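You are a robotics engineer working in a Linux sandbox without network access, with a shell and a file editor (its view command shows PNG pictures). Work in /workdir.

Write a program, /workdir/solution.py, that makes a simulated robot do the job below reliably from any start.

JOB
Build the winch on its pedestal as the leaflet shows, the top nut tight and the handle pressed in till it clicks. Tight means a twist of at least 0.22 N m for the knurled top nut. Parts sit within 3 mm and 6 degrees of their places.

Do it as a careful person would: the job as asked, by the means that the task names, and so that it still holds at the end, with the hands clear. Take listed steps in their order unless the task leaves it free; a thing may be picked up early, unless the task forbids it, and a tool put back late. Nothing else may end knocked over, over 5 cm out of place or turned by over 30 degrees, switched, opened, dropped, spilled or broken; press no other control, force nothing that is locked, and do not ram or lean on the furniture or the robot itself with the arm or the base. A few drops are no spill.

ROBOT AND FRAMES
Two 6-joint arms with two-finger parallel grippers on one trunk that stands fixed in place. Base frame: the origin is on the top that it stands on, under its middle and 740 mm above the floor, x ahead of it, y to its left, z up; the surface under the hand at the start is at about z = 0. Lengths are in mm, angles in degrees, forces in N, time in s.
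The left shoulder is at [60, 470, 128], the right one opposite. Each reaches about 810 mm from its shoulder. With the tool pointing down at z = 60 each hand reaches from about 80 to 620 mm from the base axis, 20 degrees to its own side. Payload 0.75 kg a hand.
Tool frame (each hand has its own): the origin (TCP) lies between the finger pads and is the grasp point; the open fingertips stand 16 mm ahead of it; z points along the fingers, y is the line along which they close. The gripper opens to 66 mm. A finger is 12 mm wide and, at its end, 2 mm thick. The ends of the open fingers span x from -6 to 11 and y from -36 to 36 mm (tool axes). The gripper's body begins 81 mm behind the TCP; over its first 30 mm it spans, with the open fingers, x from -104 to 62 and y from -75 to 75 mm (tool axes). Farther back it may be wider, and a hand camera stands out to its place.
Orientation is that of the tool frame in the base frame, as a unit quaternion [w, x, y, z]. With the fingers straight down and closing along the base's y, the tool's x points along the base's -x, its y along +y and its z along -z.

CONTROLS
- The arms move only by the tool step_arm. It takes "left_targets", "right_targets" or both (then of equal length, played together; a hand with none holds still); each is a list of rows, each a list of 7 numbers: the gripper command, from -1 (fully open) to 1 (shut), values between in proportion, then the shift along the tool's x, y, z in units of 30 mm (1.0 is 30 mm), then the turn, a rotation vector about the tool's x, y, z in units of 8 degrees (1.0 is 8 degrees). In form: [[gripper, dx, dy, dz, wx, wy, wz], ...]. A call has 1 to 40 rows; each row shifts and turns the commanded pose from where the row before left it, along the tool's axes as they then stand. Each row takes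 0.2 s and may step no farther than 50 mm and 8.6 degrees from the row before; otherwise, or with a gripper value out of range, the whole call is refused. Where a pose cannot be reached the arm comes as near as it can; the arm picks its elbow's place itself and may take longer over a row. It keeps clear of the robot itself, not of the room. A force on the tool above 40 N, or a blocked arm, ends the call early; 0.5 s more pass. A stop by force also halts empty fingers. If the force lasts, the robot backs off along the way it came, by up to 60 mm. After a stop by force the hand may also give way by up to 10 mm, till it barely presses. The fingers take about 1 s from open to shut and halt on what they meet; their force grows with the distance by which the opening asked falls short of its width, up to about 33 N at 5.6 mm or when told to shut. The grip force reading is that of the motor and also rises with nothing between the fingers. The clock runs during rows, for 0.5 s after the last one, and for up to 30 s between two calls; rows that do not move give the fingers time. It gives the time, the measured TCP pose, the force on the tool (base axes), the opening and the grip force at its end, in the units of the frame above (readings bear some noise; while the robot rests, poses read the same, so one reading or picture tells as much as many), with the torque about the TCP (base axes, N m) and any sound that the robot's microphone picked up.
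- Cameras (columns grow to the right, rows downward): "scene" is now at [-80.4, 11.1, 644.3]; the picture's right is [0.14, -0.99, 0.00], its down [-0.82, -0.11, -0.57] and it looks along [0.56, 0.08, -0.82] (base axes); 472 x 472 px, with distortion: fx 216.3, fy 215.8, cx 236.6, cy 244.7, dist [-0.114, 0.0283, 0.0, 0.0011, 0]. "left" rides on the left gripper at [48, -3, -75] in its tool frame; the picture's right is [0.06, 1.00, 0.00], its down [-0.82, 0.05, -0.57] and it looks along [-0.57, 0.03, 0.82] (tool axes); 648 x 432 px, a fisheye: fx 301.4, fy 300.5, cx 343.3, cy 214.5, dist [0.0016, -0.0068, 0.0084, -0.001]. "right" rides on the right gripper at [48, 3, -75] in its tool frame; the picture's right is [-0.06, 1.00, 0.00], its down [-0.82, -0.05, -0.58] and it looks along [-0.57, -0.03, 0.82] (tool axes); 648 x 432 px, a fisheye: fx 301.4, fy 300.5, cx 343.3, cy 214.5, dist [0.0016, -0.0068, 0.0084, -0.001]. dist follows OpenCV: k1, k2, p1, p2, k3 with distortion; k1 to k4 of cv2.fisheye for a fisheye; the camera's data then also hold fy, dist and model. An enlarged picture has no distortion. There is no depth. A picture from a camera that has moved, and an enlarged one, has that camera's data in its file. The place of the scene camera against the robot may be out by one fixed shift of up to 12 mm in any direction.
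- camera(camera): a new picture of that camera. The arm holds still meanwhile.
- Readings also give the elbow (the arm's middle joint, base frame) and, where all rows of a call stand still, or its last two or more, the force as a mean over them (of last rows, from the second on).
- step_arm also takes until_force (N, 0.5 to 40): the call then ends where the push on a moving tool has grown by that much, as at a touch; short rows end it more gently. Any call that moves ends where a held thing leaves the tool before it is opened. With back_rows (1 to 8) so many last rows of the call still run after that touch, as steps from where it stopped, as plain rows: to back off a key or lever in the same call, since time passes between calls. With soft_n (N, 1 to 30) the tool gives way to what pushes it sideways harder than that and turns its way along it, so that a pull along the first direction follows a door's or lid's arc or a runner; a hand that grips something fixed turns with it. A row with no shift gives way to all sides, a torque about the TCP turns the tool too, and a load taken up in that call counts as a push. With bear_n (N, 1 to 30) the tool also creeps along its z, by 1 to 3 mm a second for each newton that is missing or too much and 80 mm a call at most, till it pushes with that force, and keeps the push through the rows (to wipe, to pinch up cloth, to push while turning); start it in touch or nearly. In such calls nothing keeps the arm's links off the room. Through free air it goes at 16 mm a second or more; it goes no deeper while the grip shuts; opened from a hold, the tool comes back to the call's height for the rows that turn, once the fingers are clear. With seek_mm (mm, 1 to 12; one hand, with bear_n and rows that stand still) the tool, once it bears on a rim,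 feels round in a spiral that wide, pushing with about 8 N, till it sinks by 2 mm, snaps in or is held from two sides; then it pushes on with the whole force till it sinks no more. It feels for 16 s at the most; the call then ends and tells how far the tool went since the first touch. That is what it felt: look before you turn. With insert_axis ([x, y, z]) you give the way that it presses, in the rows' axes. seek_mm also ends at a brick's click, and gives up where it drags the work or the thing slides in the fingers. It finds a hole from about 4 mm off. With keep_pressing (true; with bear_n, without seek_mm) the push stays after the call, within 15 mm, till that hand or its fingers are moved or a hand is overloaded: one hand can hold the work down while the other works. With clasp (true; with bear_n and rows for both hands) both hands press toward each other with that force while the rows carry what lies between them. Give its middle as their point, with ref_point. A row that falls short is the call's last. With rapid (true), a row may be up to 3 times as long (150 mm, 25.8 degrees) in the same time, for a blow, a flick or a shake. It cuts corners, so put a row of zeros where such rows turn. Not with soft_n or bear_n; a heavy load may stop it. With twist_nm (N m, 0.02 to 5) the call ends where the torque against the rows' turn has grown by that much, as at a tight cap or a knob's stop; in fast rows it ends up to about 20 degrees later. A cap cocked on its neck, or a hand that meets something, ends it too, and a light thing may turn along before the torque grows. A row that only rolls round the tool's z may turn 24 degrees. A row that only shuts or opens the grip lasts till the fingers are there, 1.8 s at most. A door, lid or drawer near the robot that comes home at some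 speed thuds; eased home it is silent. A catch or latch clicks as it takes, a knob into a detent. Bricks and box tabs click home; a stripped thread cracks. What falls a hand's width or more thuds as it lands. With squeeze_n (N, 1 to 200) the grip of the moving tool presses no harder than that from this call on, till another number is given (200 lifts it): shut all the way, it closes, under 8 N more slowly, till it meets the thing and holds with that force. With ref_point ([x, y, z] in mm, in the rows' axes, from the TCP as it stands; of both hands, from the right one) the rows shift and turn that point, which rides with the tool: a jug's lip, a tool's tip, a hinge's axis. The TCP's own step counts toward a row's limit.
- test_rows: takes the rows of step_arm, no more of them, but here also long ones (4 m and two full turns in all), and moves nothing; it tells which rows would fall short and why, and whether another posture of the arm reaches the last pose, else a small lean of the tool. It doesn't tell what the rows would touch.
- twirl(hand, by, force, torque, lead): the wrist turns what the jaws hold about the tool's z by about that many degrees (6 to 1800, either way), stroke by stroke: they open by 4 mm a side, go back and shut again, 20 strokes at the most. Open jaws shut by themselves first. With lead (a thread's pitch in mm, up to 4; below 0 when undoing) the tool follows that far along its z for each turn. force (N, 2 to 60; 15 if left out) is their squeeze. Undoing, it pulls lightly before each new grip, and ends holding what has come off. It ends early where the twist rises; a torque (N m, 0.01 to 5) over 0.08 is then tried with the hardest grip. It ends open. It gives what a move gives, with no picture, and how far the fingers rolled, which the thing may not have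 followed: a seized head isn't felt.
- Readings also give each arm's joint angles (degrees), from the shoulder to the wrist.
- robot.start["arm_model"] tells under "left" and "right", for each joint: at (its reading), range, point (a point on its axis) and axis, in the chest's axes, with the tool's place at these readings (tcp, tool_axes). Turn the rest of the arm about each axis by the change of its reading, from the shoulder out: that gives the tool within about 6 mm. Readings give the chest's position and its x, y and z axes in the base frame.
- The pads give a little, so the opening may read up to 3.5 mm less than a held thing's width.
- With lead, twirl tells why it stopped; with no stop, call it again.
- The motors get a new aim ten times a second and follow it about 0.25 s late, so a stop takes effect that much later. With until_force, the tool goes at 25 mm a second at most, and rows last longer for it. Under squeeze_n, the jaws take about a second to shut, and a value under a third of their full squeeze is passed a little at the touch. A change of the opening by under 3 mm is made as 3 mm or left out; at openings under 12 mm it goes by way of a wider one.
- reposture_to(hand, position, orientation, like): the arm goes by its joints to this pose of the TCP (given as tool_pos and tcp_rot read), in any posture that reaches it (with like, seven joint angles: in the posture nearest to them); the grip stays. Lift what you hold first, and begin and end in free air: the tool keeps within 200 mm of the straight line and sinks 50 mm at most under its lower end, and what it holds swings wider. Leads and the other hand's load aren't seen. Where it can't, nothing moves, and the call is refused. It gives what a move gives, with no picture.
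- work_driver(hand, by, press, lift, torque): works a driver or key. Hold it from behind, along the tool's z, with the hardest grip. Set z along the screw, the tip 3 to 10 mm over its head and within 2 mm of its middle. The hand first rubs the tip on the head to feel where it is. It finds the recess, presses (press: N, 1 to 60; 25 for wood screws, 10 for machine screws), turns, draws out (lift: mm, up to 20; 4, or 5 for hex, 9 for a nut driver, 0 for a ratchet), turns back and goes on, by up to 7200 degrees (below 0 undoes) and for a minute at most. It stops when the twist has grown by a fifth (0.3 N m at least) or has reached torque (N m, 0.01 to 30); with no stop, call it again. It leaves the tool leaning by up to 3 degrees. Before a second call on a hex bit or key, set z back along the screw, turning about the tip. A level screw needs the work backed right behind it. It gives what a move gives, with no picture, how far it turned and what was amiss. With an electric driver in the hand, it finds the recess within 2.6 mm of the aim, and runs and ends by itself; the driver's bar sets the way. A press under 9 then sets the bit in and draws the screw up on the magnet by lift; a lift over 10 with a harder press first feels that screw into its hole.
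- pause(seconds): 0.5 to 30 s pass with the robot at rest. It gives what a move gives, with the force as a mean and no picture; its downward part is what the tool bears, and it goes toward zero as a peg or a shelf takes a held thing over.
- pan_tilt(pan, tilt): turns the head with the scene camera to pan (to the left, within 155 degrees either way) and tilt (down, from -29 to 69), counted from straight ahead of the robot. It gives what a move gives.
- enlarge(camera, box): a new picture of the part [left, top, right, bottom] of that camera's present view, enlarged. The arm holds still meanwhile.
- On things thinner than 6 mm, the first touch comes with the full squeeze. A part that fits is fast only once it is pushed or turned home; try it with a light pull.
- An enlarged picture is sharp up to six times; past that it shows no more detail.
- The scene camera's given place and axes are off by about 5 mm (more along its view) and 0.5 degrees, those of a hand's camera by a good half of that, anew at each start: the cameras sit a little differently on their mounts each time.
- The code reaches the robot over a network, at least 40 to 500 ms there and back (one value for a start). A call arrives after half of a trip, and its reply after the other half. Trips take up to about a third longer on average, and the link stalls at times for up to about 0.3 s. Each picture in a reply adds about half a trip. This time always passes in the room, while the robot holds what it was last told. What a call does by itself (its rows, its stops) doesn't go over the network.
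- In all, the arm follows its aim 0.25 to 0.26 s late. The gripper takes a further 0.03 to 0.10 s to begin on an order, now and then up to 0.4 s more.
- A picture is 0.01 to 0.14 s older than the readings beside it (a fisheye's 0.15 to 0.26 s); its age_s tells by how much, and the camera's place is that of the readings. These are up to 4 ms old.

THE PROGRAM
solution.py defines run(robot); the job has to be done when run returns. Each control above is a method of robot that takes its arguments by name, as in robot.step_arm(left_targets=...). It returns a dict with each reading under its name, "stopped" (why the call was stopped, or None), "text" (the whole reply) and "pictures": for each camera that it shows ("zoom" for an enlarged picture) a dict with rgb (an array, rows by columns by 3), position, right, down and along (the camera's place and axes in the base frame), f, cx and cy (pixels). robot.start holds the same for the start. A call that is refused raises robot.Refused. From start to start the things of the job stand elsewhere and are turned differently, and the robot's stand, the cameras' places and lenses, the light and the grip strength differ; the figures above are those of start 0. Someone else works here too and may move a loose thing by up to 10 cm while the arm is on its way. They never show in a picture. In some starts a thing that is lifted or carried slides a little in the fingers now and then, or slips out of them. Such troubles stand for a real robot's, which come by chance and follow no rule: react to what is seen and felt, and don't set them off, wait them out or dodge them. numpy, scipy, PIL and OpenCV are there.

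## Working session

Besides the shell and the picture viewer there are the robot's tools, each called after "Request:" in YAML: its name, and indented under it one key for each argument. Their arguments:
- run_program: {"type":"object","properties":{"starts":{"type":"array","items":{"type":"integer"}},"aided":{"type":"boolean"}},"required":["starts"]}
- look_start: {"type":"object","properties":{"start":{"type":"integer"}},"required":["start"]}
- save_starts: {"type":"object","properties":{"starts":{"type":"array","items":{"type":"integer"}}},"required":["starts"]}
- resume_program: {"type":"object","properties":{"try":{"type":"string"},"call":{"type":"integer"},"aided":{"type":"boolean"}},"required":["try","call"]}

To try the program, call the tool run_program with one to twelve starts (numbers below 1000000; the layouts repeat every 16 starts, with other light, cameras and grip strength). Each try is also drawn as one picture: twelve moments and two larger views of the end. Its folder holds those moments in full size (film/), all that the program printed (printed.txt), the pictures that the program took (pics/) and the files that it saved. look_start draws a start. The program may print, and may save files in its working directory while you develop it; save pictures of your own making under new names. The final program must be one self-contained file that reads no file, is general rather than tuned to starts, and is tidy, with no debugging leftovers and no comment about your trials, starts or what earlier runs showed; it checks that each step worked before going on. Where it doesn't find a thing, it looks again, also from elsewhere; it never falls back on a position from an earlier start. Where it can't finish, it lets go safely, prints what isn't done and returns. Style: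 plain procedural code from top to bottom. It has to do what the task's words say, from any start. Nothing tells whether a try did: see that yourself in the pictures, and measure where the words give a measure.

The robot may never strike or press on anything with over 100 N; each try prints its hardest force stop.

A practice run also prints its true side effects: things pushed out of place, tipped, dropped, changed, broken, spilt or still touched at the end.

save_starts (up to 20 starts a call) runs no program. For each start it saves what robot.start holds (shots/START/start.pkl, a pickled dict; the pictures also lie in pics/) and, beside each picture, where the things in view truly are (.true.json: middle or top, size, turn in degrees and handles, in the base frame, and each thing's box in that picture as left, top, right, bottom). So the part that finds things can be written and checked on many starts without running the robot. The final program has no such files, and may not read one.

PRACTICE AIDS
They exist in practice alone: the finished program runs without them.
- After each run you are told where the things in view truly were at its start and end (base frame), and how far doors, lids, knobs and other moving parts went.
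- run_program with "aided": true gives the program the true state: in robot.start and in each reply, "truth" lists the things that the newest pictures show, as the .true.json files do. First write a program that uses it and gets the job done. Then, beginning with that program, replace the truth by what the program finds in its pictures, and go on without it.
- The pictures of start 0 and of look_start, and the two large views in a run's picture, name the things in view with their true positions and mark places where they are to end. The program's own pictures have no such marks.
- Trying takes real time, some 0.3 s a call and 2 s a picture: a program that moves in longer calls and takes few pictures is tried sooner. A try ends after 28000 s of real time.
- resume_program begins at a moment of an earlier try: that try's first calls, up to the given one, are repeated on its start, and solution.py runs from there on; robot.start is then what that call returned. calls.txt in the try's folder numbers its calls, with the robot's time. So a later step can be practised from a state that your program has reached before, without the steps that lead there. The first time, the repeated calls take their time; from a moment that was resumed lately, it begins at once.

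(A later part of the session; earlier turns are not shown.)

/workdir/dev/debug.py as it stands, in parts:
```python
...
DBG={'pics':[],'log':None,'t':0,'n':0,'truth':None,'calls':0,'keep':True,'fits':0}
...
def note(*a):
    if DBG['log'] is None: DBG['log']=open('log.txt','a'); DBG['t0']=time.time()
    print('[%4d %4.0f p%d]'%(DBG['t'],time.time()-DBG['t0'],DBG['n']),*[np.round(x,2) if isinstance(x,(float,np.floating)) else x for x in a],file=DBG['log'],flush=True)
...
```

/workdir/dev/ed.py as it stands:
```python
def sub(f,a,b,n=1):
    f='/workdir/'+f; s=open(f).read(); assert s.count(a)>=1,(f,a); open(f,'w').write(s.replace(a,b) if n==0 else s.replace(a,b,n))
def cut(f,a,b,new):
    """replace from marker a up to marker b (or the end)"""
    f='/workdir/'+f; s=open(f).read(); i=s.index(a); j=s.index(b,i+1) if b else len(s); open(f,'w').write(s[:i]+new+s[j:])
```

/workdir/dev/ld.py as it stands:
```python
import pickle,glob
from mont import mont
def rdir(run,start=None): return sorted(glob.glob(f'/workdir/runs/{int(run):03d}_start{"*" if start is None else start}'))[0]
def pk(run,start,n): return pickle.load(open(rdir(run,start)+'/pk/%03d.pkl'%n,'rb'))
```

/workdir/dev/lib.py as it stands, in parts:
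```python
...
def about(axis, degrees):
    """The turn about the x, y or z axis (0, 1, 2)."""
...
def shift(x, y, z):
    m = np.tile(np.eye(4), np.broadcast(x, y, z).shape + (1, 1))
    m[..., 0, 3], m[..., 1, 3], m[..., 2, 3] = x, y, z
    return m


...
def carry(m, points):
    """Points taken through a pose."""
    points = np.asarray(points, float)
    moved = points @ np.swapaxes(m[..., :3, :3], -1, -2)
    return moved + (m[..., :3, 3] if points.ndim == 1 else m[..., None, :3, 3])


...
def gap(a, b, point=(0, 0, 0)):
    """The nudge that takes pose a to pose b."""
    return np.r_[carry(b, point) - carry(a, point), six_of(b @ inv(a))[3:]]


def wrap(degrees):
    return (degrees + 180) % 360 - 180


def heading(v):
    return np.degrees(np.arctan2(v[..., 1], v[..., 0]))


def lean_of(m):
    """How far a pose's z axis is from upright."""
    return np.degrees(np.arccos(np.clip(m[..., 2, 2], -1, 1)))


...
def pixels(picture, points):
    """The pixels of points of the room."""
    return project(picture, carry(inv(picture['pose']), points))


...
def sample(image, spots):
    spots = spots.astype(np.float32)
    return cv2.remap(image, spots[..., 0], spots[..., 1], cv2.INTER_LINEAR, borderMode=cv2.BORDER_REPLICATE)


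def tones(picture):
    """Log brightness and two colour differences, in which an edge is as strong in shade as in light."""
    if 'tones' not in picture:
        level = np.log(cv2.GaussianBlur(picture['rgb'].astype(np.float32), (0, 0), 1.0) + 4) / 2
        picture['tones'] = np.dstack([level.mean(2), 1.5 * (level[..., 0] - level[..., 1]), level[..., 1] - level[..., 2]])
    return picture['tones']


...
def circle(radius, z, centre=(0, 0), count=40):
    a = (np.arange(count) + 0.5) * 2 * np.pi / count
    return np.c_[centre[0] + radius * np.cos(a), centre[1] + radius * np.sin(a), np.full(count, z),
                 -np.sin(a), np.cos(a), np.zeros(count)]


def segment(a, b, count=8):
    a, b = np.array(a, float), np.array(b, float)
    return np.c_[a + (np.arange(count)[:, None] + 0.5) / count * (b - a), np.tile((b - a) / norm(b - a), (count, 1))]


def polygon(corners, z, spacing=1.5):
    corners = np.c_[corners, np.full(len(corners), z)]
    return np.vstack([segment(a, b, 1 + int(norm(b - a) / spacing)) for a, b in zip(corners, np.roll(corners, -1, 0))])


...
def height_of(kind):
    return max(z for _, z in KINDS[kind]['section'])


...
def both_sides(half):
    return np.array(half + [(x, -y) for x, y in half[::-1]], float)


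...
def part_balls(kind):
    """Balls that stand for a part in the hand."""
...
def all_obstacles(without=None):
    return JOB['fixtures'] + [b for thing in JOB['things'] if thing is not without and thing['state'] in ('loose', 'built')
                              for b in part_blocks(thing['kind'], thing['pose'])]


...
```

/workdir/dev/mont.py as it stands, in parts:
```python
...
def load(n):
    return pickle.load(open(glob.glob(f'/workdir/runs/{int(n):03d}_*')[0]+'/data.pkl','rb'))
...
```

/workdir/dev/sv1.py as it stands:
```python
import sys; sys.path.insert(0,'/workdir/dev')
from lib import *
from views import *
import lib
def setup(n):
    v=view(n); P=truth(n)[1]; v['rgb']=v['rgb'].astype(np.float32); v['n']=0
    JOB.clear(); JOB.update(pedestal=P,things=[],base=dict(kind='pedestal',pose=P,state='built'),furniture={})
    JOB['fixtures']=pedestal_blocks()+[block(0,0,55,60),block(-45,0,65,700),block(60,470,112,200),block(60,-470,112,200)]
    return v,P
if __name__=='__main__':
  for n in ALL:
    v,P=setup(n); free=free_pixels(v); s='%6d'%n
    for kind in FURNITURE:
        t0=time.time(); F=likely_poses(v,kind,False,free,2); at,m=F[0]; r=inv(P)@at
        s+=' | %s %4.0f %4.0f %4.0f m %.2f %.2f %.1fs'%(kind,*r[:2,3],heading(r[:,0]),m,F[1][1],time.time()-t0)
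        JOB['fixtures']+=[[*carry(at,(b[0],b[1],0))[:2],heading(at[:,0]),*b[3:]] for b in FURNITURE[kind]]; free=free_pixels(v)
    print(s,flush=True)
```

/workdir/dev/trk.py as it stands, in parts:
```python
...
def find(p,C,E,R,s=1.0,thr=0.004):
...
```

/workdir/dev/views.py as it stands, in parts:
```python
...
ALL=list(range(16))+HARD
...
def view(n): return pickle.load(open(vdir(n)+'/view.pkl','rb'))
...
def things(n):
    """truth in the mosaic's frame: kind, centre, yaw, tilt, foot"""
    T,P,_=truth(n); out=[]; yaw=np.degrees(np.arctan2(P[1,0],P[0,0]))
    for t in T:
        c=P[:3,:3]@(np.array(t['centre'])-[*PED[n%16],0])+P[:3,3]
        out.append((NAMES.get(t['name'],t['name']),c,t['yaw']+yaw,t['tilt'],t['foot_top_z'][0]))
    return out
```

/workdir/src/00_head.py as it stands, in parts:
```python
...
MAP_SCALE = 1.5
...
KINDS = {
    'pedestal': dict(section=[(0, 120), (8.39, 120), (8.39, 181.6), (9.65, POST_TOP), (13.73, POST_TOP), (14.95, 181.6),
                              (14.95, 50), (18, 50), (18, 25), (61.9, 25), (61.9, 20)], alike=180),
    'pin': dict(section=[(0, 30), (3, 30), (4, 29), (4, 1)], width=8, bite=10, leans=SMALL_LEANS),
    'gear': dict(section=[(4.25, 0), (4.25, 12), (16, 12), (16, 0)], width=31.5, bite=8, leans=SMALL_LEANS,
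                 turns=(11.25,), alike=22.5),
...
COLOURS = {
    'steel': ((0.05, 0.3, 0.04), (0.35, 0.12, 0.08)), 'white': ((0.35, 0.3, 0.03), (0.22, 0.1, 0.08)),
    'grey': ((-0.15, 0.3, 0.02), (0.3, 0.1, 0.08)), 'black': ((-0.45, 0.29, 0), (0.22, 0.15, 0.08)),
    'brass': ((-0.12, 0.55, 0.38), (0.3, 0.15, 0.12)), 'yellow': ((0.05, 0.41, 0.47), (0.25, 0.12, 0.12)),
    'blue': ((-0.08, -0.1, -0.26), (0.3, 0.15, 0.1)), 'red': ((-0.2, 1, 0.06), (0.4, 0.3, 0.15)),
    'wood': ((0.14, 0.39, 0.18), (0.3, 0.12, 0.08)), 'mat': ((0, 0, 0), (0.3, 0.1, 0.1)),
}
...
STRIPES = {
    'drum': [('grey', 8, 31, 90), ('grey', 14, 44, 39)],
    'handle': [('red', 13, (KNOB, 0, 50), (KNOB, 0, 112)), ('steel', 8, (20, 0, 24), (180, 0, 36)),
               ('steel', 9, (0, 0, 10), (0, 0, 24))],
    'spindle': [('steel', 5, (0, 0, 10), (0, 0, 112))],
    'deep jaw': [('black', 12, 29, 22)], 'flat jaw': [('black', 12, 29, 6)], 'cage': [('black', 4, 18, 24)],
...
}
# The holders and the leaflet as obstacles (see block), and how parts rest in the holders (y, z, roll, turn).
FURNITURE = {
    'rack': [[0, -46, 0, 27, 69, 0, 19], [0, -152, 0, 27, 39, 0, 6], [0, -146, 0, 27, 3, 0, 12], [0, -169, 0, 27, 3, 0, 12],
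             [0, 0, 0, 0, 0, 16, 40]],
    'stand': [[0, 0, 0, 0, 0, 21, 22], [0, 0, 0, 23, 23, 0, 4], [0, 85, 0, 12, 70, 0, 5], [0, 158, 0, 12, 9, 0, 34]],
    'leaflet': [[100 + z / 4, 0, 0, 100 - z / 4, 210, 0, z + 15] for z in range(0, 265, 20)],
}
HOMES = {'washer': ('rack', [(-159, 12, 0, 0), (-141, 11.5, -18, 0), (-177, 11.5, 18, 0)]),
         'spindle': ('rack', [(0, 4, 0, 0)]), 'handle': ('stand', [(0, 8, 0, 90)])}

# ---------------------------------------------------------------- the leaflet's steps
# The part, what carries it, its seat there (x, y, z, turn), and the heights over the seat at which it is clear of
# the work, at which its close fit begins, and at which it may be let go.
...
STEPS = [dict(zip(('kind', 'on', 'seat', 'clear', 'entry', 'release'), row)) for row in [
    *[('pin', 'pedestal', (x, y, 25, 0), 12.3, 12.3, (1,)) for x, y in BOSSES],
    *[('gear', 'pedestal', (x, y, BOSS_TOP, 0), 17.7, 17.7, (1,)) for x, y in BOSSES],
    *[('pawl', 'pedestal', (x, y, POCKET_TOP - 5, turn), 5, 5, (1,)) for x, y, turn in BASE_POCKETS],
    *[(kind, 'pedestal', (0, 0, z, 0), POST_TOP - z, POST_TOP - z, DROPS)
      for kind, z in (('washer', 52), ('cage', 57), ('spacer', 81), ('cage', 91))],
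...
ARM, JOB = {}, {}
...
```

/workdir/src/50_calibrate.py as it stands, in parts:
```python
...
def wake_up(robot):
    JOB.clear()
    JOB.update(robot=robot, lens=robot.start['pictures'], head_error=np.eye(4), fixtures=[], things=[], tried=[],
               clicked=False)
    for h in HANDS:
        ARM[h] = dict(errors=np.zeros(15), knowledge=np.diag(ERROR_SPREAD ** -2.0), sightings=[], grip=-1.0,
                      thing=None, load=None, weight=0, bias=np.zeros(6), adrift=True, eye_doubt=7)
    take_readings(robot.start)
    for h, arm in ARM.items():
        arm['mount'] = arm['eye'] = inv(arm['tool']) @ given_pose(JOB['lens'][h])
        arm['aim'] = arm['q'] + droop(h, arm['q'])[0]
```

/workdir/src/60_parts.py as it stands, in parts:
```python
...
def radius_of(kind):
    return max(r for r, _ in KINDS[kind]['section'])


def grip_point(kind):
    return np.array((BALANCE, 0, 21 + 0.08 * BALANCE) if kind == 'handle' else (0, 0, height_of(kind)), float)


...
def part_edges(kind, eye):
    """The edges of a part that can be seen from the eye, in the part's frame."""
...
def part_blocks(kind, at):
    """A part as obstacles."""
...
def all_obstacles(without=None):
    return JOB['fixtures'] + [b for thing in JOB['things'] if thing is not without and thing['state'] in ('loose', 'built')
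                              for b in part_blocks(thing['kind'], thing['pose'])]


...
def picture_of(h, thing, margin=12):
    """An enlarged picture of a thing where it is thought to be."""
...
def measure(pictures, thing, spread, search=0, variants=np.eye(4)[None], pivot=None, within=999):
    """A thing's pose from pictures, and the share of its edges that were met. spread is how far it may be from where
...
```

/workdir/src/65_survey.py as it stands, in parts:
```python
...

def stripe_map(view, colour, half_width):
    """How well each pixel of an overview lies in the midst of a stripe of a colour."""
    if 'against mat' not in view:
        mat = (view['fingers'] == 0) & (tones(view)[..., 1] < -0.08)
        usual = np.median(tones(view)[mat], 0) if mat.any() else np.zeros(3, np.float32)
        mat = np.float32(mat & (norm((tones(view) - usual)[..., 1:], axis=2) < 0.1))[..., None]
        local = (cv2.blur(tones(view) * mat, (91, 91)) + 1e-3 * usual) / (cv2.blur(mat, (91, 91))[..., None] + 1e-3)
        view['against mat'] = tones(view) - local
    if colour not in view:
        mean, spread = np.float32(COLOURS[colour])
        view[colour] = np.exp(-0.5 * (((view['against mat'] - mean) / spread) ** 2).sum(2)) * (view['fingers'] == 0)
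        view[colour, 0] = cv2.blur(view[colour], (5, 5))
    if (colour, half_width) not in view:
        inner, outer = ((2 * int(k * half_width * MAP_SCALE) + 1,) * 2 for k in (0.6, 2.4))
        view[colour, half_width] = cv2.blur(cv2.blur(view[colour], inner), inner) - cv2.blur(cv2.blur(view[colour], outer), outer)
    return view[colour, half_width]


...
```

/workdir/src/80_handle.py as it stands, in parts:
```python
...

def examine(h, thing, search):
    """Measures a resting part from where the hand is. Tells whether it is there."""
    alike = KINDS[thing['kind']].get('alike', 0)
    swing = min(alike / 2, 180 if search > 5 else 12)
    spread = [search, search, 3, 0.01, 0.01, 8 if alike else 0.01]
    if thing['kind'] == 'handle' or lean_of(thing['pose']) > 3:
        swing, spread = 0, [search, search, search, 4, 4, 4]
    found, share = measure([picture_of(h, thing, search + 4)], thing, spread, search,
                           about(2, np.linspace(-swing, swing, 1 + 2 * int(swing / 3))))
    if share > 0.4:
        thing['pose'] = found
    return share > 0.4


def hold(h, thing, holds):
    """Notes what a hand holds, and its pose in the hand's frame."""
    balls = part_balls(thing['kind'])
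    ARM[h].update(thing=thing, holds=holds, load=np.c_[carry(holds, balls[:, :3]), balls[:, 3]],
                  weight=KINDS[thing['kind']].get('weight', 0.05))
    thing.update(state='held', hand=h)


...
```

```bash
cd /workdir && cat > /tmp/new.py <<'E'
def stripe_map(view, colour, half_width):
    """How well each pixel of an overview lies in the midst of a stripe of a colour, or with no width, has the colour."""
    if 'against mat' not in view:
        mat = (view['fingers'] == 0) & (tones(view)[..., 1] < -0.08)
        usual = np.median(tones(view)[mat], 0) if mat.any() else np.zeros(3, np.float32)
        mat = np.float32(mat & (norm((tones(view) - usual)[..., 1:], axis=2) < 0.1))[..., None]
        local = (cv2.blur(tones(view) * mat, (91, 91)) + 1e-3 * usual) / (cv2.blur(mat, (91, 91))[..., None] + 1e-3)
        view['against mat'] = tones(view) - local
    if (colour, 0) not in view:
        mean, spread = np.float32(COLOURS[colour])
        view[colour, 0] = np.exp(-0.5 * (((view['against mat'] - mean) / spread) ** 2).sum(2)) * (view['fingers'] == 0)
    if (colour, half_width) not in view:
        sizes = [(2 * int(k * half_width * MAP_SCALE) + 1,) * 2 for k in (0.6, 2.4)]
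        inner, outer = (cv2.blur(cv2.blur(view[colour, 0], size), size) for size in sizes)
        view[colour, half_width] = 2 * (inner - outer)
    return view[colour, half_width]


def outline_of(kind, grow):
    """The outline of a piece of furniture, grown by so much, as pairs of points at its foot and top."""
    if kind == 'leaflet':
        points = carry(about(1, -63), polygon(both_sides([(-grow, 210 + grow), (99, 210 + grow)]), 0, 8)[:, :3])
        return np.stack([points[points[:, 2] < 80]] * 2, 1)
    blocks = np.array(FURNITURE[kind], float)
    pairs = np.vstack([np.stack([polygon(both_sides([(length + grow, width + grow), (-length - grow, width + grow)]) + (x, y),
                                         z, 10)[:, :3] for z in (0, top)], 1)
                       for x, y, _, length, width, _, top in blocks if width > 5])
    return pairs[(abs(pairs[:, :1, :2] - blocks[:, :2]) - blocks[:, 3:5]).max(2).min(1) > grow - 1]


def stripes_of(kind, lying):
    """A thing's stripes as colour, half width, weight and points. Of several points in a row the least coloured counts."""
    if kind in FURNITURE:
        colour = 'white' if kind == 'leaflet' else 'wood'
        return [(colour, 0, 1, outline_of(kind, -3).reshape(-1, 1, 3)), (colour, 0, -1, outline_of(kind, 4))]
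    stripes = STRIPES[kind]
    if lying and kind in ('pin', 'pawl', 'cage'):
        stripes = [(stripes[0][0], 12 if kind == 'cage' else 3, (0, 0, 2), (0, 0, height_of(kind) - 2))]
    return [(colour, half, 1 / len(stripes), (segment(a, b, 10) if np.ndim(a) else circle(a, b, count=12))[:, None, :3])
            for colour, half, a, b in stripes]


def grounded(kind, poses):
    """Poses raised or lowered till the part just touches the top."""
    balls = part_balls(kind)
    return shift(0, 0, (balls[:, 3] - carry(poses, balls[:, :3])[..., 2]).max(-1)) @ poses


def ways_to_rest(kind, lying):
    turns = about(2, np.arange(0, 360, 6 if kind in FURNITURE else 15))
    if kind == 'handle':
        rolls, pitches = np.meshgrid(np.arange(-180, 180, 15), np.arange(-15, 16, 7.5))
        return grounded(kind, (turns[:, None, None] @ about(1, pitches) @ about(0, rolls)).reshape(-1, 4, 4))
    if lying:
        return grounded(kind, turns @ about(0 if kind == 'pawl' else 1, 90))
    return turns if kind in ('pawl', 'feeder', *FURNITURE) else turns[:1]


def likely_poses(view, kind, lying, free, count):
    """The poses in which a thing's stripes best match the free part of an overview, each with its match, best first."""
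    stripes, rests = stripes_of(kind, lying), ways_to_rest(kind, lying)
    maps = [stripe_map(view, colour, half) * (free if weight > 0 else 1) for colour, half, weight, _ in stripes]
    marks, random = np.vstack([points[::3, 0] for *_, points in stripes]), np.random.default_rng(0)

    def match(poses):
        return sum(weight * sample(image, pixels(view, carry(poses, points.reshape(-1, 3))))
                   .reshape(len(poses), len(points), -1).min(2).mean(1) for image, (*_, weight, points) in zip(maps, stripes))
    rows, columns = np.nonzero(maps[0][::3, ::3] > max(maps[0].max() / 3, 0.1))
    if not len(rows):
        return []
    spots = random.integers(len(rows), size=min(3 * len(rows) * len(rests), 100000))
    rests = random.choice(rests, len(spots))
    eye, anchors = view['pose'][:3, 3], carry(rests, random.choice(stripes[0][3], len(spots)))[:, 0]
    rays = np.c_[view['cy'] - 3 * rows[spots], view['cx'] - 3 * columns[spots]] / view['f']
    poses = shift(*(eye[:2] + rays * (eye[2] - anchors[:, 2:]) - anchors[:, :2]).T, 0) @ rests
    matches = np.concatenate([match(batch) for batch in np.array_split(poses, 1 + len(poses) // 10000)])
    poses, found = poses[np.argsort(-matches)[:5000]], []
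    while len(poses) and len(found) < count:
        best = poses[0]
        for size in (12, 8, 4, 3, 2, 1.5, 1, 0.5)[2 * (np.ptp(marks) < 150):]:
            x, y, *angles = size * random.normal(size=(5, 200)) * (np.arange(200) > 0)
            middle = shift(*carry(best, marks.mean(0)))
            tilts = about(0, angles[0]) @ about(1, angles[1]) if kind == 'handle' else np.eye(4)
            tries = shift(x, y, 0) @ middle @ about(2, angles[2] / 3) @ tilts @ inv(middle) @ best
            tries = grounded(kind, tries) if kind == 'handle' else tries
            best = tries[match(tries).argmax()]
        found.append((best, match(best[None])[0]))
        for done in (poses[0], best):
            poses = poses[norm(carry(poses, marks) - carry(done, marks), axis=2).max(1) > 12 + np.ptp(marks) / 10]
    return sorted(found, key=lambda pair: -pair[1])


def free_pixels(view):
    """The pixels of an overview that nothing known covers."""
    free = np.pad(np.ones(np.array(view['rgb'].shape[:2]) - 2, np.uint8), 1)
    for x, y, turn, length, width, radius, top in [b for b in all_obstacles() if b[6] < 400]:
        rim = circle(radius + 1, 0, count=16)[:, :3]
        rim += np.sign(rim) * (length, width, 0)
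        outline = carry(shift(x, y, np.array([0, min(top, 0.8 * view['pose'][2, 3])])) @ about(2, turn), rim)
        cv2.fillConvexPoly(free, cv2.convexHull(pixels(view, outline.reshape(-1, 3)).astype(np.int32)), 0)
    return free
E
python - <<'E'
s=open('/workdir/src/65_survey.py').read(); i=s.index('def stripe_map')
open('/workdir/src/65_survey.py','w').write(s[:i]+open('/tmp/new.py').read())
import sys; sys.path.insert(0,'dev')
from ed import *
sub('src/00_head.py',", 'mat': ((0, 0, 0), (0.3, 0.1, 0.1)),",",")
sub('dev/sv1.py',"False,free,2)","False,free,8)")
sub('dev/sv1.py',"m,F[1][1],","m,max([f[1] for f in F if norm(gap(f[0],at))>25]+[0]),")
sub('dev/sv1.py',"for kind in FURNITURE:","for kind in ('leaflet','rack','stand'):")
E
python build.py; python dev/sv1.py
```

```text
1869 lines
     0 | leaflet  217    7   -2 m 0.90 0.71 2.4s | rack  117 -145   -1 m 0.81 0.70 1.6s | stand  132  188   -0 m 0.41 0.36 1.3s
     1 | leaflet  249    6   -2 m 0.88 0.58 2.3s | rack  117 -145   -1 m 0.82 0.68 1.6s | stand  144  192    9 m 0.45 0.38 1.5s
     2 | leaflet  248    4    1 m 0.89 0.60 2.3s | rack  117 -146   -1 m 0.78 0.64 1.6s | stand  132  189    1 m 0.56 0.44 1.4s
     3 | leaflet  204  -49    1 m 0.86 0.56 2.2s | rack  116 -146   -0 m 0.81 0.67 1.6s | stand  130  384 -180 m 0.45 0.42 1.4s
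     4 | leaflet  254  -19   -1 m 0.83 0.56 2.1s | rack  118 -146   -1 m 0.80 0.67 1.6s | stand  144  190    6 m 0.54 0.36 1.3s
     5 | leaflet  220   -3    3 m 0.87 0.63 2.1s | rack  117 -146   -1 m 0.79 0.65 1.6s | stand  132  190    1 m 0.81 0.57 1.3s
     6 | leaflet  243   86   -0 m 0.93 0.75 2.1s | rack  117 -145   -1 m 0.83 0.70 1.5s | stand  132  189    0 m 0.80 0.57 1.2s
     7 | leaflet  234   21    1 m 0.92 0.61 2.2s | rack  116 -144   -0 m 0.82 0.68 1.7s | stand  132  189    0 m 0.84 0.59 1.4s
     8 | leaflet  218   -1    6 m 0.88 0.58 2.3s | rack  117 -143   -1 m 0.80 0.68 1.7s | stand  132  189    0 m 0.59 0.50 1.4s
     9 | leaflet  210 -105    9 m 0.89 0.56 2.1s | rack  114 -145    0 m 0.81 0.67 1.6s | stand  132  190   -0 m 0.74 0.54 1.4s
    10 | leaflet  226   18    1 m 0.88 0.70 2.3s | rack  116 -146   -0 m 0.81 0.69 1.6s | stand  130  190   -0 m 0.77 0.57 1.3s
    11 | leaflet  199  134   -9 m 0.79 0.56 2.1s | rack  117 -145   -1 m 0.81 0.67 1.5s | stand  133  190    0 m 0.67 0.47 1.3s
    12 | leaflet  231  -24   -1 m 0.87 0.58 2.1s | rack  115 -145   -0 m 0.81 0.68 1.5s | stand  135  191    2 m 0.57 0.50 1.3s
    13 | leaflet  239  -32   -3 m 0.88 0.59 2.2s | rack  115 -146    0 m 0.77 0.64 1.7s | stand  132  189    0 m 0.80 0.57 1.5s
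    14 | leaflet  223   -3    1 m 0.77 0.53 2.4s | rack  116 -147   -0 m 0.77 0.62 1.8s | stand  132  190    1 m 0.79 0.55 1.5s
    15 | leaflet  237   36   -0 m 0.82 0.56 2.5s | rack  116 -146   -1 m 0.79 0.64 1.7s | stand  131  187    0 m 0.63 0.50 1.3s
 30303 | leaflet  243   36   -0 m 0.18 0.10 2.2s | rack  136  212  174 m 0.21 0.21 1.6s | stand  345  650 -168 m 0.20 0.20 1.3s
789012 | leaflet  253  -20   -1 m 0.80 0.65 2.2s | rack  117 -146   -1 m 0.81 0.70 1.5s | stand  143  190    6 m 0.52 0.36 1.4s
901234 | leaflet  248    5   -0 m 0.79 0.56 2.3s | rack  118 -145   -1 m 0.62 0.54 1.7s | stand  131  186    0 m 0.60 0.49 1.3s
   606 | leaflet  222   88   -0 m 0.59 0.56 2.2s | rack  117 -146   -0 m 0.80 0.70 1.6s | stand  132  189    0 m 0.80 0.56 1.4s
    33 | leaflet  245    6   -2 m 0.85 0.59 2.2s | rack  116 -146   -1 m 0.81 0.68 1.6s | stand  142  192   10 m 0.44 0.39 1.4s
 70707 | leaflet  202  -47    1 m 0.80 0.50 2.2s | rack  116 -146   -0 m 0.79 0.65 1.6s | stand  132  384  180 m 0.45 0.42 1.2s
```

```bash
cd /workdir && python - <<'E'
import sys; sys.path.insert(0,'dev')
from ed import *
cut('src/65_survey.py',"    blocks = np.array(FURNITURE[kind], float)","def stripes_of",'''    blocks = np.array(FURNITURE[kind], float)
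    halves = blocks[:, 3:5] + 0.85 * blocks[:, 5:6]
    pairs = np.vstack([np.stack([polygon(b[:2] + (half + grow) * both_sides([(1, 1), (-1, 1)]), z, 10)[:, :3]
                                 for z in (0, b[6])], 1) for b, half in zip(blocks, halves) if half[1] > 5])
    return pairs[((abs(pairs[:, :1, :2] - blocks[:, :2]) - halves).max(2).min(1) > 3) | (grow < 0)]


''')
sub('src/65_survey.py',"maps = [stripe_map(view, colour, half) * (free if weight > 0 else 1) for colour, half, weight, _ in stripes]",
 "maps = [np.where(free, stripe_map(view, colour, half), np.float32(0.2 * (weight > 0))) for colour, half, weight, _ in stripes]")
sub('src/65_survey.py',"max(maps[0].max() / 3, 0.1)","max(maps[0].max() / 3, 0.21)")
sub('src/65_survey.py',"(12, 8, 4, 3, 2, 1.5, 1, 0.5)[2 * (np.ptp(marks) < 150):]","(30, 15, 8, 4, 3, 2, 1.5, 1, 0.5)[3 * (np.ptp(marks) < 150):]")
sub('src/65_survey.py',"about(2, angles[2] / 3)","about(2, angles[2] * 30 / np.ptp(marks))")
sub('src/00_head.py',"""         'spindle': ('rack', [(0, 4, 0, 0)]), 'handle': ('stand', [(0, 8, 0, 90)])}""","""         'spindle': ('rack', [(0, 4, 0, 0)])}""")
cut('src/00_head.py',"HOMES = ","\n# ---------------------------------------------------------------- the leaflet's steps","""IN_RACK = {'washer': [(-159, 12, 0), (-141, 11.5, -18), (-177, 11.5, 18)], 'spindle': [(0, 4, 0)]}
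BIGGEST_FIRST = (['leaflet'], ['rack'], ['drum'], ['handle'], ['stand'], ['spindle'],
                 ['deep jaw', 'flat jaw', 'cage', 'ring', 'nut', 'gear', 'washer', 'spacer', 'feeder'], ['pawl', 'pin'])
""")
sub('src/00_head.py',"and how parts rest in the holders (y, z, roll, turn)","and how parts rest in the rack (y, z, roll)")
sub('src/60_parts.py',"""    return JOB['fixtures'] + [b for thing in JOB['things'] if thing is not without and thing['state'] in ('loose', 'built')
                              for b in part_blocks(thing['kind'], thing['pose'])]""","""    furniture = [[*carry(at, (*b[:2], 0))[:2], heading(at[:, 0]), *b[3:]] for kind, at in JOB['furniture'].items()
                 for b in FURNITURE[kind]]
    return JOB['fixtures'] + furniture + [b for thing in JOB['things'] if thing is not without
                                          and thing['state'] in ('loose', 'built') for b in part_blocks(thing['kind'], thing['pose'])]""")
sub('src/50_calibrate.py',"fixtures=[], things=[],","fixtures=[], furniture={}, things=[],")
E
cat >> src/65_survey.py <<'E'


def missing(kind):
    if kind in FURNITURE:
        return kind not in JOB['furniture']
    return sum(thing['kind'] == kind and thing['state'] == 'lost' for thing in JOB['things'])


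def sightings_of(view, kind, free):
    """Where an overview may show a thing of a kind, each with its merit: by the colours, and for a part by its edges too."""
    if kind in FURNITURE:
        return [(match + 0.3, kind, at) for at, match in likely_poses(view, kind, False, free, 8)]
    guesses = [guess for lying in (False, True)[kind == 'spindle':1 + (kind in ('pin', 'pawl', 'cage', 'spindle'))]
               for guess in likely_poses(view, kind, lying, free, 8 if kind == 'handle' else 2 + 2 * missing(kind))]
    if kind in IN_RACK and 'rack' in JOB['furniture']:
        guesses += [(JOB['furniture']['rack'] @ shift(0, y, z) @ about(0, roll), 0.6) for y, z, roll in IN_RACK[kind]]
    found = []
    for at, match in guesses:
        if match > 0.2:
            at, share = refined([view], dict(kind=kind, pose=at, state='loose'), 6)
            note('guess', kind, at[:3, 3], lean_of(at), match, share)  #D
            found.append(((match + 2 * share) / 3, kind, at))
    return found


def recognise(view):
    """Notes those of the missing things that an overview shows. What is seen best has the first claim to its pixels."""
    for group in BIGGEST_FIRST:
        free = free_pixels(view)
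        finds = [find for kind in group if missing(kind) for find in sightings_of(view, kind, free)]
        claimed = []
        for merit, kind, at in sorted(finds, key=lambda find: -find[0]):
            point = np.zeros(3) if kind in FURNITURE else grip_point(kind)
            if merit < 0.55 or any(norm(pixels(view, carry(at, point)) - spot) < size for spot, size in claimed):
                continue
            claimed.append((pixels(view, carry(at, point)), 0 if kind in FURNITURE else MAP_SCALE * (radius_of(kind) + 8)))
            if kind in FURNITURE:
                JOB['furniture'].setdefault(kind, at)
            elif missing(kind):
                next(thing for thing in JOB['things'] if thing['kind'] == kind and thing['state'] == 'lost').update(
                    pose=at, state='loose', merit=merit)
E
python - <<'E'
import sys; sys.path.insert(0,'/workdir/dev')
from ed import *
cut('src/80_handle.py',"def examine","def hold",'''def examine(h, thing, search):
    """Measures a resting part from where the hand is. Tells whether it is there."""
    found, share = refined([picture_of(h, thing, search + 4)], thing, search)
    if share > 0.4:
        thing['pose'] = found
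    return share > 0.4


''')
s=open('/workdir/src/60_parts.py').read().rstrip()+'''


def refined(pictures, thing, search):
    """The pose of a resting part that may be so far from where it is thought to be, and the share of its edges met."""
    alike = KINDS[thing['kind']].get('alike', 0)
    swing = min(alike / 2, 180 if search > 5 else 12)
    spread = [search, search, 3, 0.01, 0.01, 8 if alike else 0.01]
    if thing['kind'] == 'handle' or lean_of(thing['pose']) > 3:
        swing, spread = 0, [search, search, search, 4, 4, 4]
    return measure(pictures, thing, spread, search, about(2, np.linspace(-swing, swing, 1 + 2 * int(swing / 3))))


'''
open('/workdir/src/60_parts.py','w').write(s)
E
python build.py; cat > dev/sv2.py <<'E'
import sys; sys.path.insert(0,'/workdir/dev')
from sv1 import *
DBG['draw']=False; os.makedirs('/tmp/sv',exist_ok=True); os.chdir('/tmp/sv')
def draw(v,name):
    im=(255*(v['rgb']/255.)**.75).astype(np.uint8)[:,:,::-1].copy(); fr=free_pixels(v)
    im[cv2.morphologyEx(fr,cv2.MORPH_GRADIENT,np.ones((2,2),np.uint8))>0]=(0,255,255)
    for t in JOB['things']:
        if t['state']!='lost':
            E=part_edges(t['kind'],carry(inv(t['pose']),v['pose'][:3,3])); u=pixels(v,carry(t['pose'],E[:,:3]))
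            for x in u: cv2.circle(im,(int(x[0]*16),int(x[1]*16)),14,(255,0,255),-1,cv2.LINE_AA,4)
            cv2.putText(im,'%s %.2f'%(t['kind'],t.get('merit',0)),(int(u[:,0].max()),int(u[:,1].min())),0,0.6,(255,255,255),2)
    cv2.imwrite(name,im)
if __name__=='__main__':
  for n in map(int,sys.argv[1:]) if sys.argv[1:] else ALL:
    v,P=setup(n); JOB['things']=[dict(kind=s['kind'],state='lost',pose=np.eye(4)) for s in STEPS]
    DBG['log']=open('log%d.txt'%n,'w'); DBG['t0']=t0=time.time(); recognise(v); s='%d %.0fs'%(n,time.time()-t0)
    for k,off in (('rack',(116,-145)),('stand',(132,189))):
        if k in JOB['furniture']:
            r=inv(P)@JOB['furniture'][k]
            if norm(r[:2,3]-off)>5 or abs(heading(r[:,0]))>2.5: s+=' | %s OFF %s %.0f'%(k,r[:2,3].round(),heading(r[:,0]))
    s+=' | missing '+','.join([k for k in FURNITURE if missing(k)]+[t['kind'] for t in JOB['things'] if t['state']=='lost'])
    T=things(n); kinds={t[0] for t in T}
    for t in JOB['things']:
        if t['state']=='loose' and t['kind'] in kinds:
            c=carry(t['pose'],(17*(t['kind']=='feeder'),0,height_of(t['kind'])/2)); d,x=min([(norm(c[:2]-x[1][:2]),x) for x in T if x[0]==t['kind']],key=lambda a:a[0])
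            dy=wrap(heading(t['pose'][:,0])-x[2]+90*(t['kind']=='feeder'))
            if d>6 or t['kind'] in('pawl','feeder') and abs(dy)>20: s+=' | %s %s d %.0f yaw %.0f m %.2f lean %.0f'%(t['kind'],c[:2].round(),d,dy,t['merit'],lean_of(t['pose']))
    print(s,flush=True); draw(v,'%d.jpg'%n); pickle.dump((JOB['things'],JOB['furniture']),open('%d.pkl'%n,'wb'))
E
(python dev/sv2.py 0 1 2 3 4 5 6 7 8 9 10 > /tmp/o1 2>&1 & python dev/sv2.py 11 12 13 14 15 30303 789012 901234 606 33 70707 > /tmp/o2 2>&1; wait); cat /tmp/o1 /tmp/o2
```

```text
1917 lines
0 10s | stand OFF [148. 192.] 10 | missing 
1 10s | missing  | pin [691. 608.] d 581 yaw 139 m 0.73 lean 90
2 9s | missing deep jaw | pin [634. 629.] d 579 yaw -33 m 0.64 lean 90
3 9s | stand OFF [142. 342.] 165 | missing  | pawl [ 429. -149.] d 138 yaw 64 m 0.91 lean 0
4 9s | missing 
5 9s | missing handle | pin [ 412. -163.] d 287 yaw -118 m 1.03 lean 0
6 10s | missing  | pin [514. 136.] d 315 yaw -36 m 1.02 lean 0
7 9s | missing nut
8 10s | missing 
9 9s | missing  | pawl [638. 663.] d 620 yaw 64 m 0.78 lean 90
10 10s | missing  | pin [502.  90.] d 98 yaw -57 m 1.04 lean 0 | pin [735. 675.] d 671 yaw 100 m 0.79 lean 90
11 10s | missing  | pin [433. 181.] d 238 yaw 47 m 0.81 lean 0
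12 9s | missing flat jaw | pawl [707. 654.] d 586 yaw -105 m 0.81 lean 0
13 9s | missing 
14 9s | missing handle | pawl [698. 659.] d 905 yaw -121 m 0.75 lean 90
15 10s | missing gear | pin [692. 669.] d 619 yaw -107 m 0.67 lean 91
30303 9s | rack OFF [267. 732.] 41 | stand OFF [131. 365.] 180 | missing leaflet,pin,pin,gear,gear,washer,cage,drum,ring,feeder,spindle,handle | pawl [ 483. -419.] d 325 yaw 76 m 0.71 lean 0 | pawl [ 475. -385.] d 293 yaw -146 m 0.69 lean 0 | cage [-106.  360.] d 843 yaw 155 m 0.61 lean 0 | pawl [ 218. -410.] d 221 yaw -126 m 0.68 lean 0 | pawl [ 457. -412.] d 306 yaw -16 m 0.64 lean 0
789012 10s | missing  | pin [519.  18.] d 200 yaw 100 m 0.86 lean 0
901234 9s | missing  | pin [655. 624.] d 576 yaw 152 m 0.78 lean 89
606 10s | missing handle | pin [703. 661.] d 611 yaw 68 m 0.68 lean 90 | pawl [697. 649.] d 896 yaw -47 m 0.81 lean 0 | pawl [498.  89.] d 304 yaw -1 m 0.80 lean 0
33 10s | stand OFF [143. 192.] 9 | missing  | pin [738. 598.] d 596 yaw -170 m 0.70 lean 91
70707 10s | stand OFF [339. 632.] -160 | missing 
```

```bash
cd /tmp/sv && python - <<'E'
import cv2,numpy as np
ims=[cv2.resize(cv2.imread('%d.jpg'%n)[:1000],None,fx=.5,fy=.5,interpolation=cv2.INTER_AREA) for n in (3,5,14,7)]
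cv2.imwrite('/workdir/v/a.png',np.vstack([np.hstack(ims[:2]),np.hstack(ims[2:])]))
E
grep -h "guess handle" log5.txt log14.txt | cut -c15-; grep -h "guess deep\|guess flat" log2.txt log12.txt | cut -c15-;  grep -h "guess nut" log7.txt | cut -c15-; grep -h "guess p" log5.txt | cut -c15-
```

```text
 guess handle [495.41  76.11   0.45] 8.75 0.81 0.24
 guess handle [496.41  76.19  -0.52] 8.72 0.81 0.25
 guess handle [465.77 -61.01  23.48] 37.04 0.7 0.29
 guess handle [120.27 132.78   0.1 ] 30.43 0.64 0.31
 guess handle [119.62 132.81   0.37] 29.61 0.64 0.29
 guess handle [103.46 123.96  31.39] 145.28 0.62 0.36
 guess handle [499.42  63.24   2.8 ] 44.59 0.61 0.29
 guess handle [126.81 186.09   0.78] 21.8 0.54 0.32
 guess handle [602.63 253.04  10.87] 62.76 0.79 0.37
 guess handle [610.72 251.22  15.41] 76.09 0.79 0.29
 guess handle [604.68 247.31  35.  ] 105.97 0.75 0.43
 guess handle [596.27 240.3   16.36] 25.73 0.7 0.28
 guess handle [437.93 189.08 174.53] 161.72 0.68 0.36
 guess handle [573.11 250.23  65.18] 160.85 0.68 0.31
 guess handle [ 475.11 -147.63   79.93] 135.46 0.65 0.31
 guess handle [ 467.05 -145.87  103.8 ] 171.75 0.62 0.32
 guess deep jaw [128.8  306.95  -0.48] 0.0 0.93 0.45
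 guess deep jaw [601.2  283.89  -0.58] 0.0 0.56 0.69
 guess deep jaw [601.18 283.92  -0.57] 0.0 0.56 0.65
 guess deep jaw [-73.14 440.46   0.01] 0.0 0.34 0.6
 guess flat jaw [136.28 317.19  -0.36] 0.0 0.92 0.78
 guess flat jaw [136.33 317.17  -0.39] 0.0 0.92 0.79
 guess flat jaw [620.46 291.42  -0.33] 0.0 0.55 0.43
 guess flat jaw [620.23 291.45  -0.44] 0.0 0.55 0.4
 guess deep jaw [245.82 424.88  -0.57] 0.0 0.67 0.8
 guess deep jaw [245.81 424.86  -0.54] 0.0 0.67 0.8
 guess deep jaw [-70.02 431.27  -0.41] 0.0 0.4 0.29
 guess deep jaw [ -65.1  -439.73    0.5 ] 0.0 0.36 0.33
 guess flat jaw [254.34 435.47  -0.47] 0.0 0.66 0.38
 guess flat jaw [254.34 435.5   -0.48] 0.0 0.66 0.4
 guess flat jaw [-69.67 446.36   0.48] 0.0 0.39 0.37
 guess flat jaw [ -63.61 -444.37   -0.6 ] 0.0 0.37 0.37
 guess pawl [478.85 -63.06   0.78] 0.0 1.22 0.85
 guess pawl [ 288.33 -136.56   -0.07] 0.0 1.2 0.94
 guess pawl [ 288.6  -136.69   -0.5 ] 0.0 1.2 0.94
 guess pawl [ 260.16 -341.91    0.76] 0.0 1.13 0.94
 guess pawl [ 260.55 -342.27    0.23] 0.0 1.13 0.9
 guess pawl [ 421.74 -165.5    -0.46] 0.0 1.02 0.77
 guess pawl [ 441.9  -133.68    0.67] 0.0 1.0 0.93
 guess pawl [ 442.09 -133.76    0.44] 0.0 1.0 0.94
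 guess pawl [ 687.55 -300.11   -1.31] 0.0 0.91 0.82
 guess pawl [687.9 658.9  -2.1] 0.0 0.87 0.79
 guess pawl [474.07 -51.81   4.51] 89.94 1.22 0.33
 guess pawl [487.19 -65.28   6.13] 89.86 1.22 0.49
 guess pawl [ 293.76 -147.57    5.65] 89.97 1.18 0.52
 guess pawl [ 289.15 -129.36    7.18] 90.04 1.18 0.37
 guess pawl [ 270.2  -347.3     8.56] 89.97 1.12 0.39
 guess pawl [ 253.   -335.49    3.02] 90.04 1.12 0.43
 guess pawl [ 447.55 -125.86   11.5 ] 89.99 1.0 0.41
 guess pawl [ 442.96 -143.35    3.84] 89.97 1.0 0.5
 guess pawl [ 439.11 -175.88   11.  ] 89.9 0.95 0.49
 guess pawl [696.81 682.37   6.76] 90.22 0.87 0.55
 guess pin [ 282.44 -135.55    0.08] 0.0 1.29 0.58
 guess pin [ 412.21 -163.4     0.25] 0.0 1.25 0.93
 guess pin [464.61 -61.8    1.12] 0.0 1.24 0.37
 guess pin [ 254.05 -335.44    1.6 ] 0.0 1.24 0.41
 guess pin [ 427.38 -126.33    0.33] 0.0 1.11 0.45
 guess pin [ 669.52 -294.1     0.3 ] 0.0 1.1 0.79
 guess pin [708.56 678.26   7.83] 90.16 0.82 0.62
 guess pin [696.21 650.68   8.04] 89.94 0.82 0.66
 guess pin [463.99 -54.26   5.78] 89.57 0.75 0.4
 guess pin [496.67 -72.06  11.3 ] 90.03 0.75 0.49
 guess pin [699.69 604.66  10.72] 90.2 0.74 0.48
 guess pin [693.78 627.5    9.67] 89.98 0.74 0.57
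```

View /workdir/v/a.png

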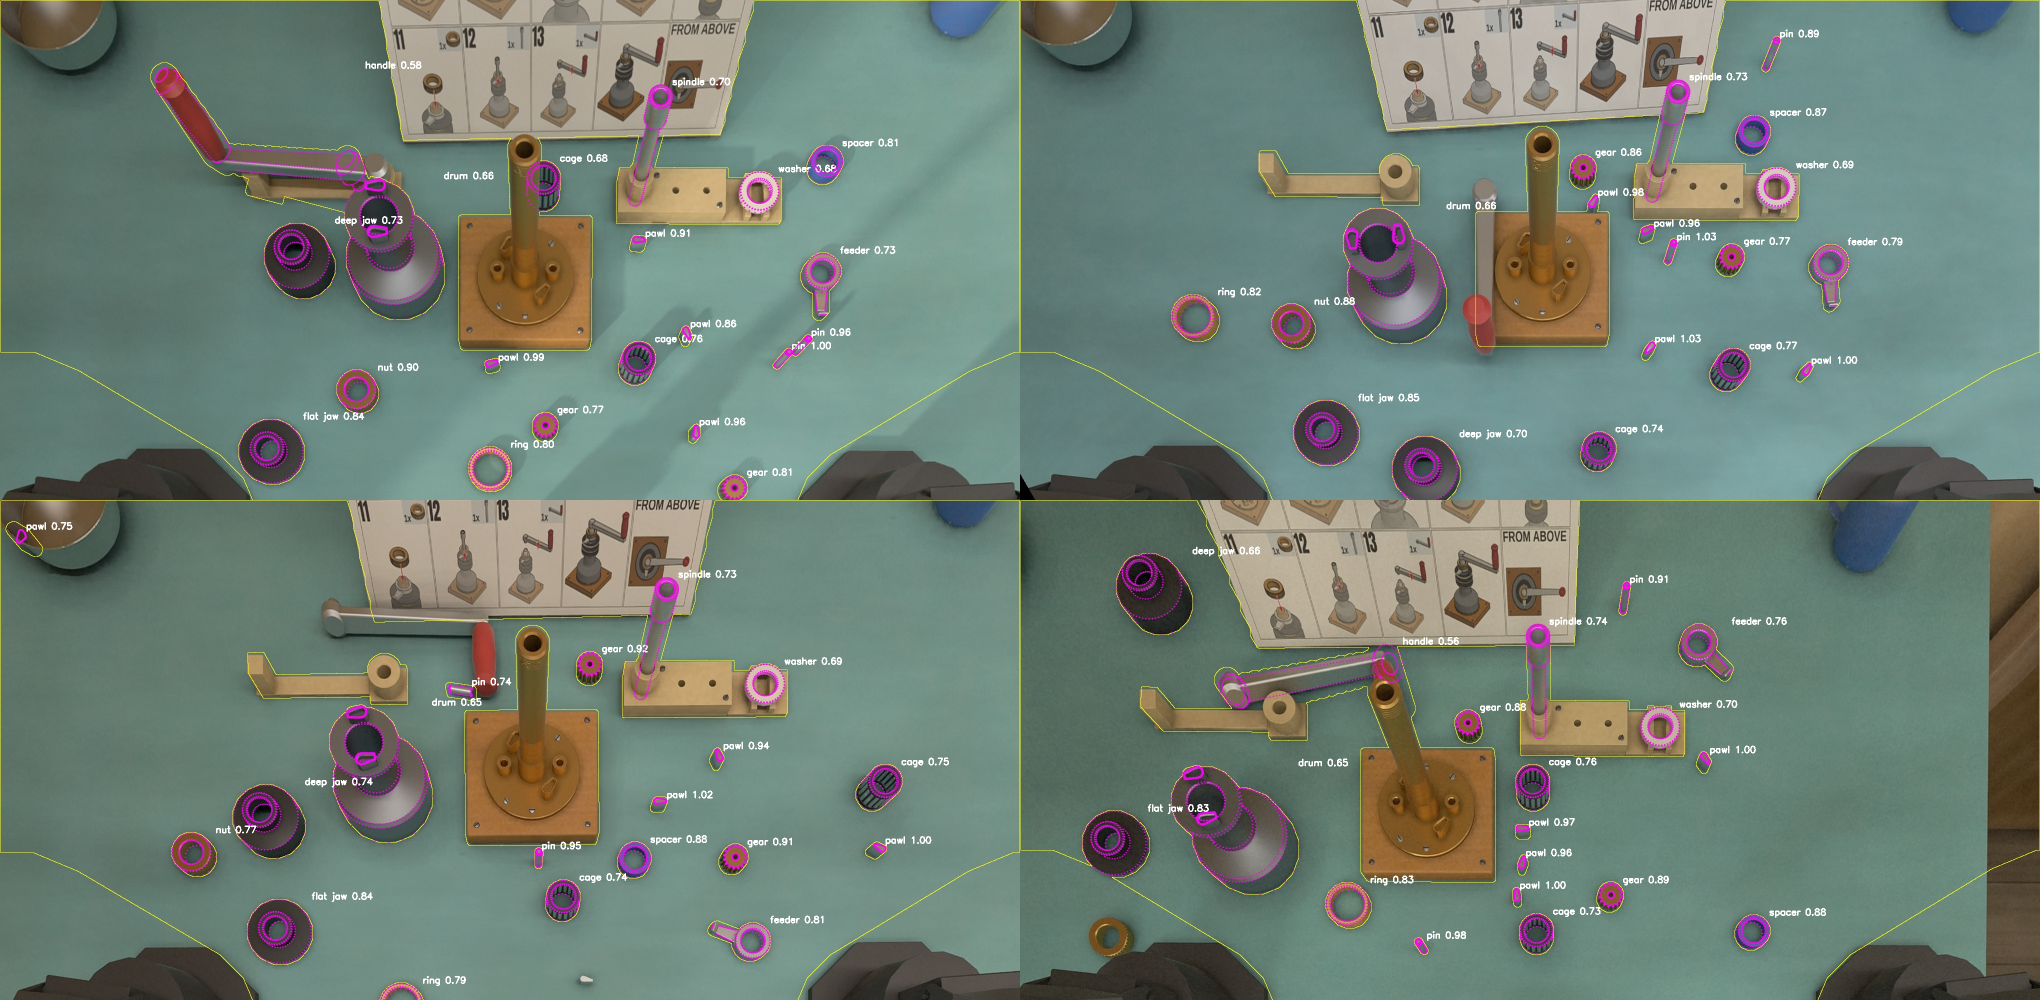

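```bash
cd /workdir && python - <<'E'
import json,glob,collections
seen=collections.defaultdict(dict)
for f in glob.glob('/workdir/shots/*/pics/*.true.json')+glob.glob('/workdir/runs/*/pics/*.true.json'):
    T=json.load(open(f)); T=T if isinstance(T,list) else T.get('things',T)
    n=int(f.split('/')[3].split('start')[-1])%16
    for t in T:
        if 'handle' in t['name'] or 'dish' in t['name'] or 'oil' in t['name']: seen[t['name']].setdefault(n,{k:v for k,v in t.items() if k not in('name','box')})
for k,v in seen.items():
    for n in sorted(v): print(k,n,v[n])
E
ls runs | tail -12; grep -h "handle" runs/032_start2/log.txt | cut -c1-150 | head -12; cat dev/h1.py | head -30
```

```text
028_start2
029_start2
030_start2
031_start2
032_start2
033_start2
035_start30303
035_start33
035_start606
035_start70707
035_start789012
035_start901234
[   0    0 p0] PLAN handle [460. 140.   8.] left lean -4 score 40.9 {'seat_spin': -135.0, 'release': 2.0} 
[  92    5 p1] measure handle [ 1.92 -0.32 -0.32 -0.38 -0.31  0.01] 0.78 338
[  95    7 p2] measure handle [ 0.79  2.87  0.34  0.65 -0.04  0.57] 0.8 200
[ 106   10 p2] gripped handle 19.8 33.1 [ 0.63 -0.34  0.36  0.28  0.46 -0.04]
[ 123   19 p3] measure handle [ 0.79 -0.3   0.72  0.1  -0.1   0.02] 0.94 118
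[ 138   28 p5] measure handle [ 2.7  -3.14  0.2  -0.64  0.47 -0.14] 0.61 210
[ 203   62 p6] measure handle [-0.64  1.39 -2.16 -0.08 -1.01 -0.09] 0.73 385
[ 203   62 p6] inspect handle True [-0.24  1.21 -0.43 -0.08 -1.01 -0.09]
[ 203   64 p6] PLAN handle [330. -50. 192.] right lean -130 score 31.2 {'angle': 70.0} 
[ 219   70 p7] measure handle [-1.23 -0.07 -2.55 -0.59 -1.1   0.19] 0.8 105
[ 227   73 p7] gripped handle 12.5 33.0 [ 0.13  0.15  0.25 -0.17  0.29 -0.82]
[ 233   76 p7] stroke handle 70.0 69.89 None [ 0.  -0.5  0.5] [0.07, 0.04, 0.01]
import sys; sys.path.insert(0,'/workdir/dev')
from sect import *
from ld import *
P={n:pk(17,2,n) for n in (65,66,67,68,69,70,74,75,76)}
def rectify(p,O,ex,ey,xr,yr,ppm=6,grid=10):
    xs=np.arange(xr[0],xr[1],1/ppm); ys=np.arange(yr[1],yr[0],-1/ppm)
    X=np.array(O,float)+xs[None,:,None]*np.array(ex,float)+ys[:,None,None]*np.array(ey,float)
    U=pixels(p,X.reshape(-1,3)).reshape(len(ys),len(xs),2).astype(np.float32)
    im=cv2.remap(p['rgb'],U[...,0],U[...,1],cv2.INTER_CUBIC); im=(255*(im/255.)**.7).astype(np.uint8); ov=im.copy()
    for x in np.arange(np.ceil(xr[0]/grid)*grid,xr[1],grid):
        u=int(round((x-xr[0])*ppm)); cv2.line(ov,(u,0),(u,im.shape[0]),(0,0,255),1); cv2.putText(im,'%g'%x,(u+2,im.shape[0]-4),0,0.35,(255,255,255),1,cv2.LINE_AA)
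    for y in np.arange(np.ceil(yr[0]/grid)*grid,yr[1],grid):
        v=int(round((yr[1]-y)*ppm)); cv2.line(ov,(0,v),(im.shape[1],v),(0,0,255),1); cv2.putText(im,'%g'%y,(2,v-2),0,0.35,(255,255,255),1,cv2.LINE_AA)
    return cv2.addWeighted(im,0.7,ov,0.3,0)
if __name__=='__main__':
    for n,p in P.items(): print(n,p['pose'][:3,3],p['f'])
    ims=[rectify(P[n],(460,138,z),(0,1,0),(-1,0,0),(-25,205),(-25,25)) for n,z in ((74,45),(75,45),(66,45),(67,45))]
    cv2.imwrite('/workdir/v/a.png',np.vstack(ims)[:,:,::-1])
```

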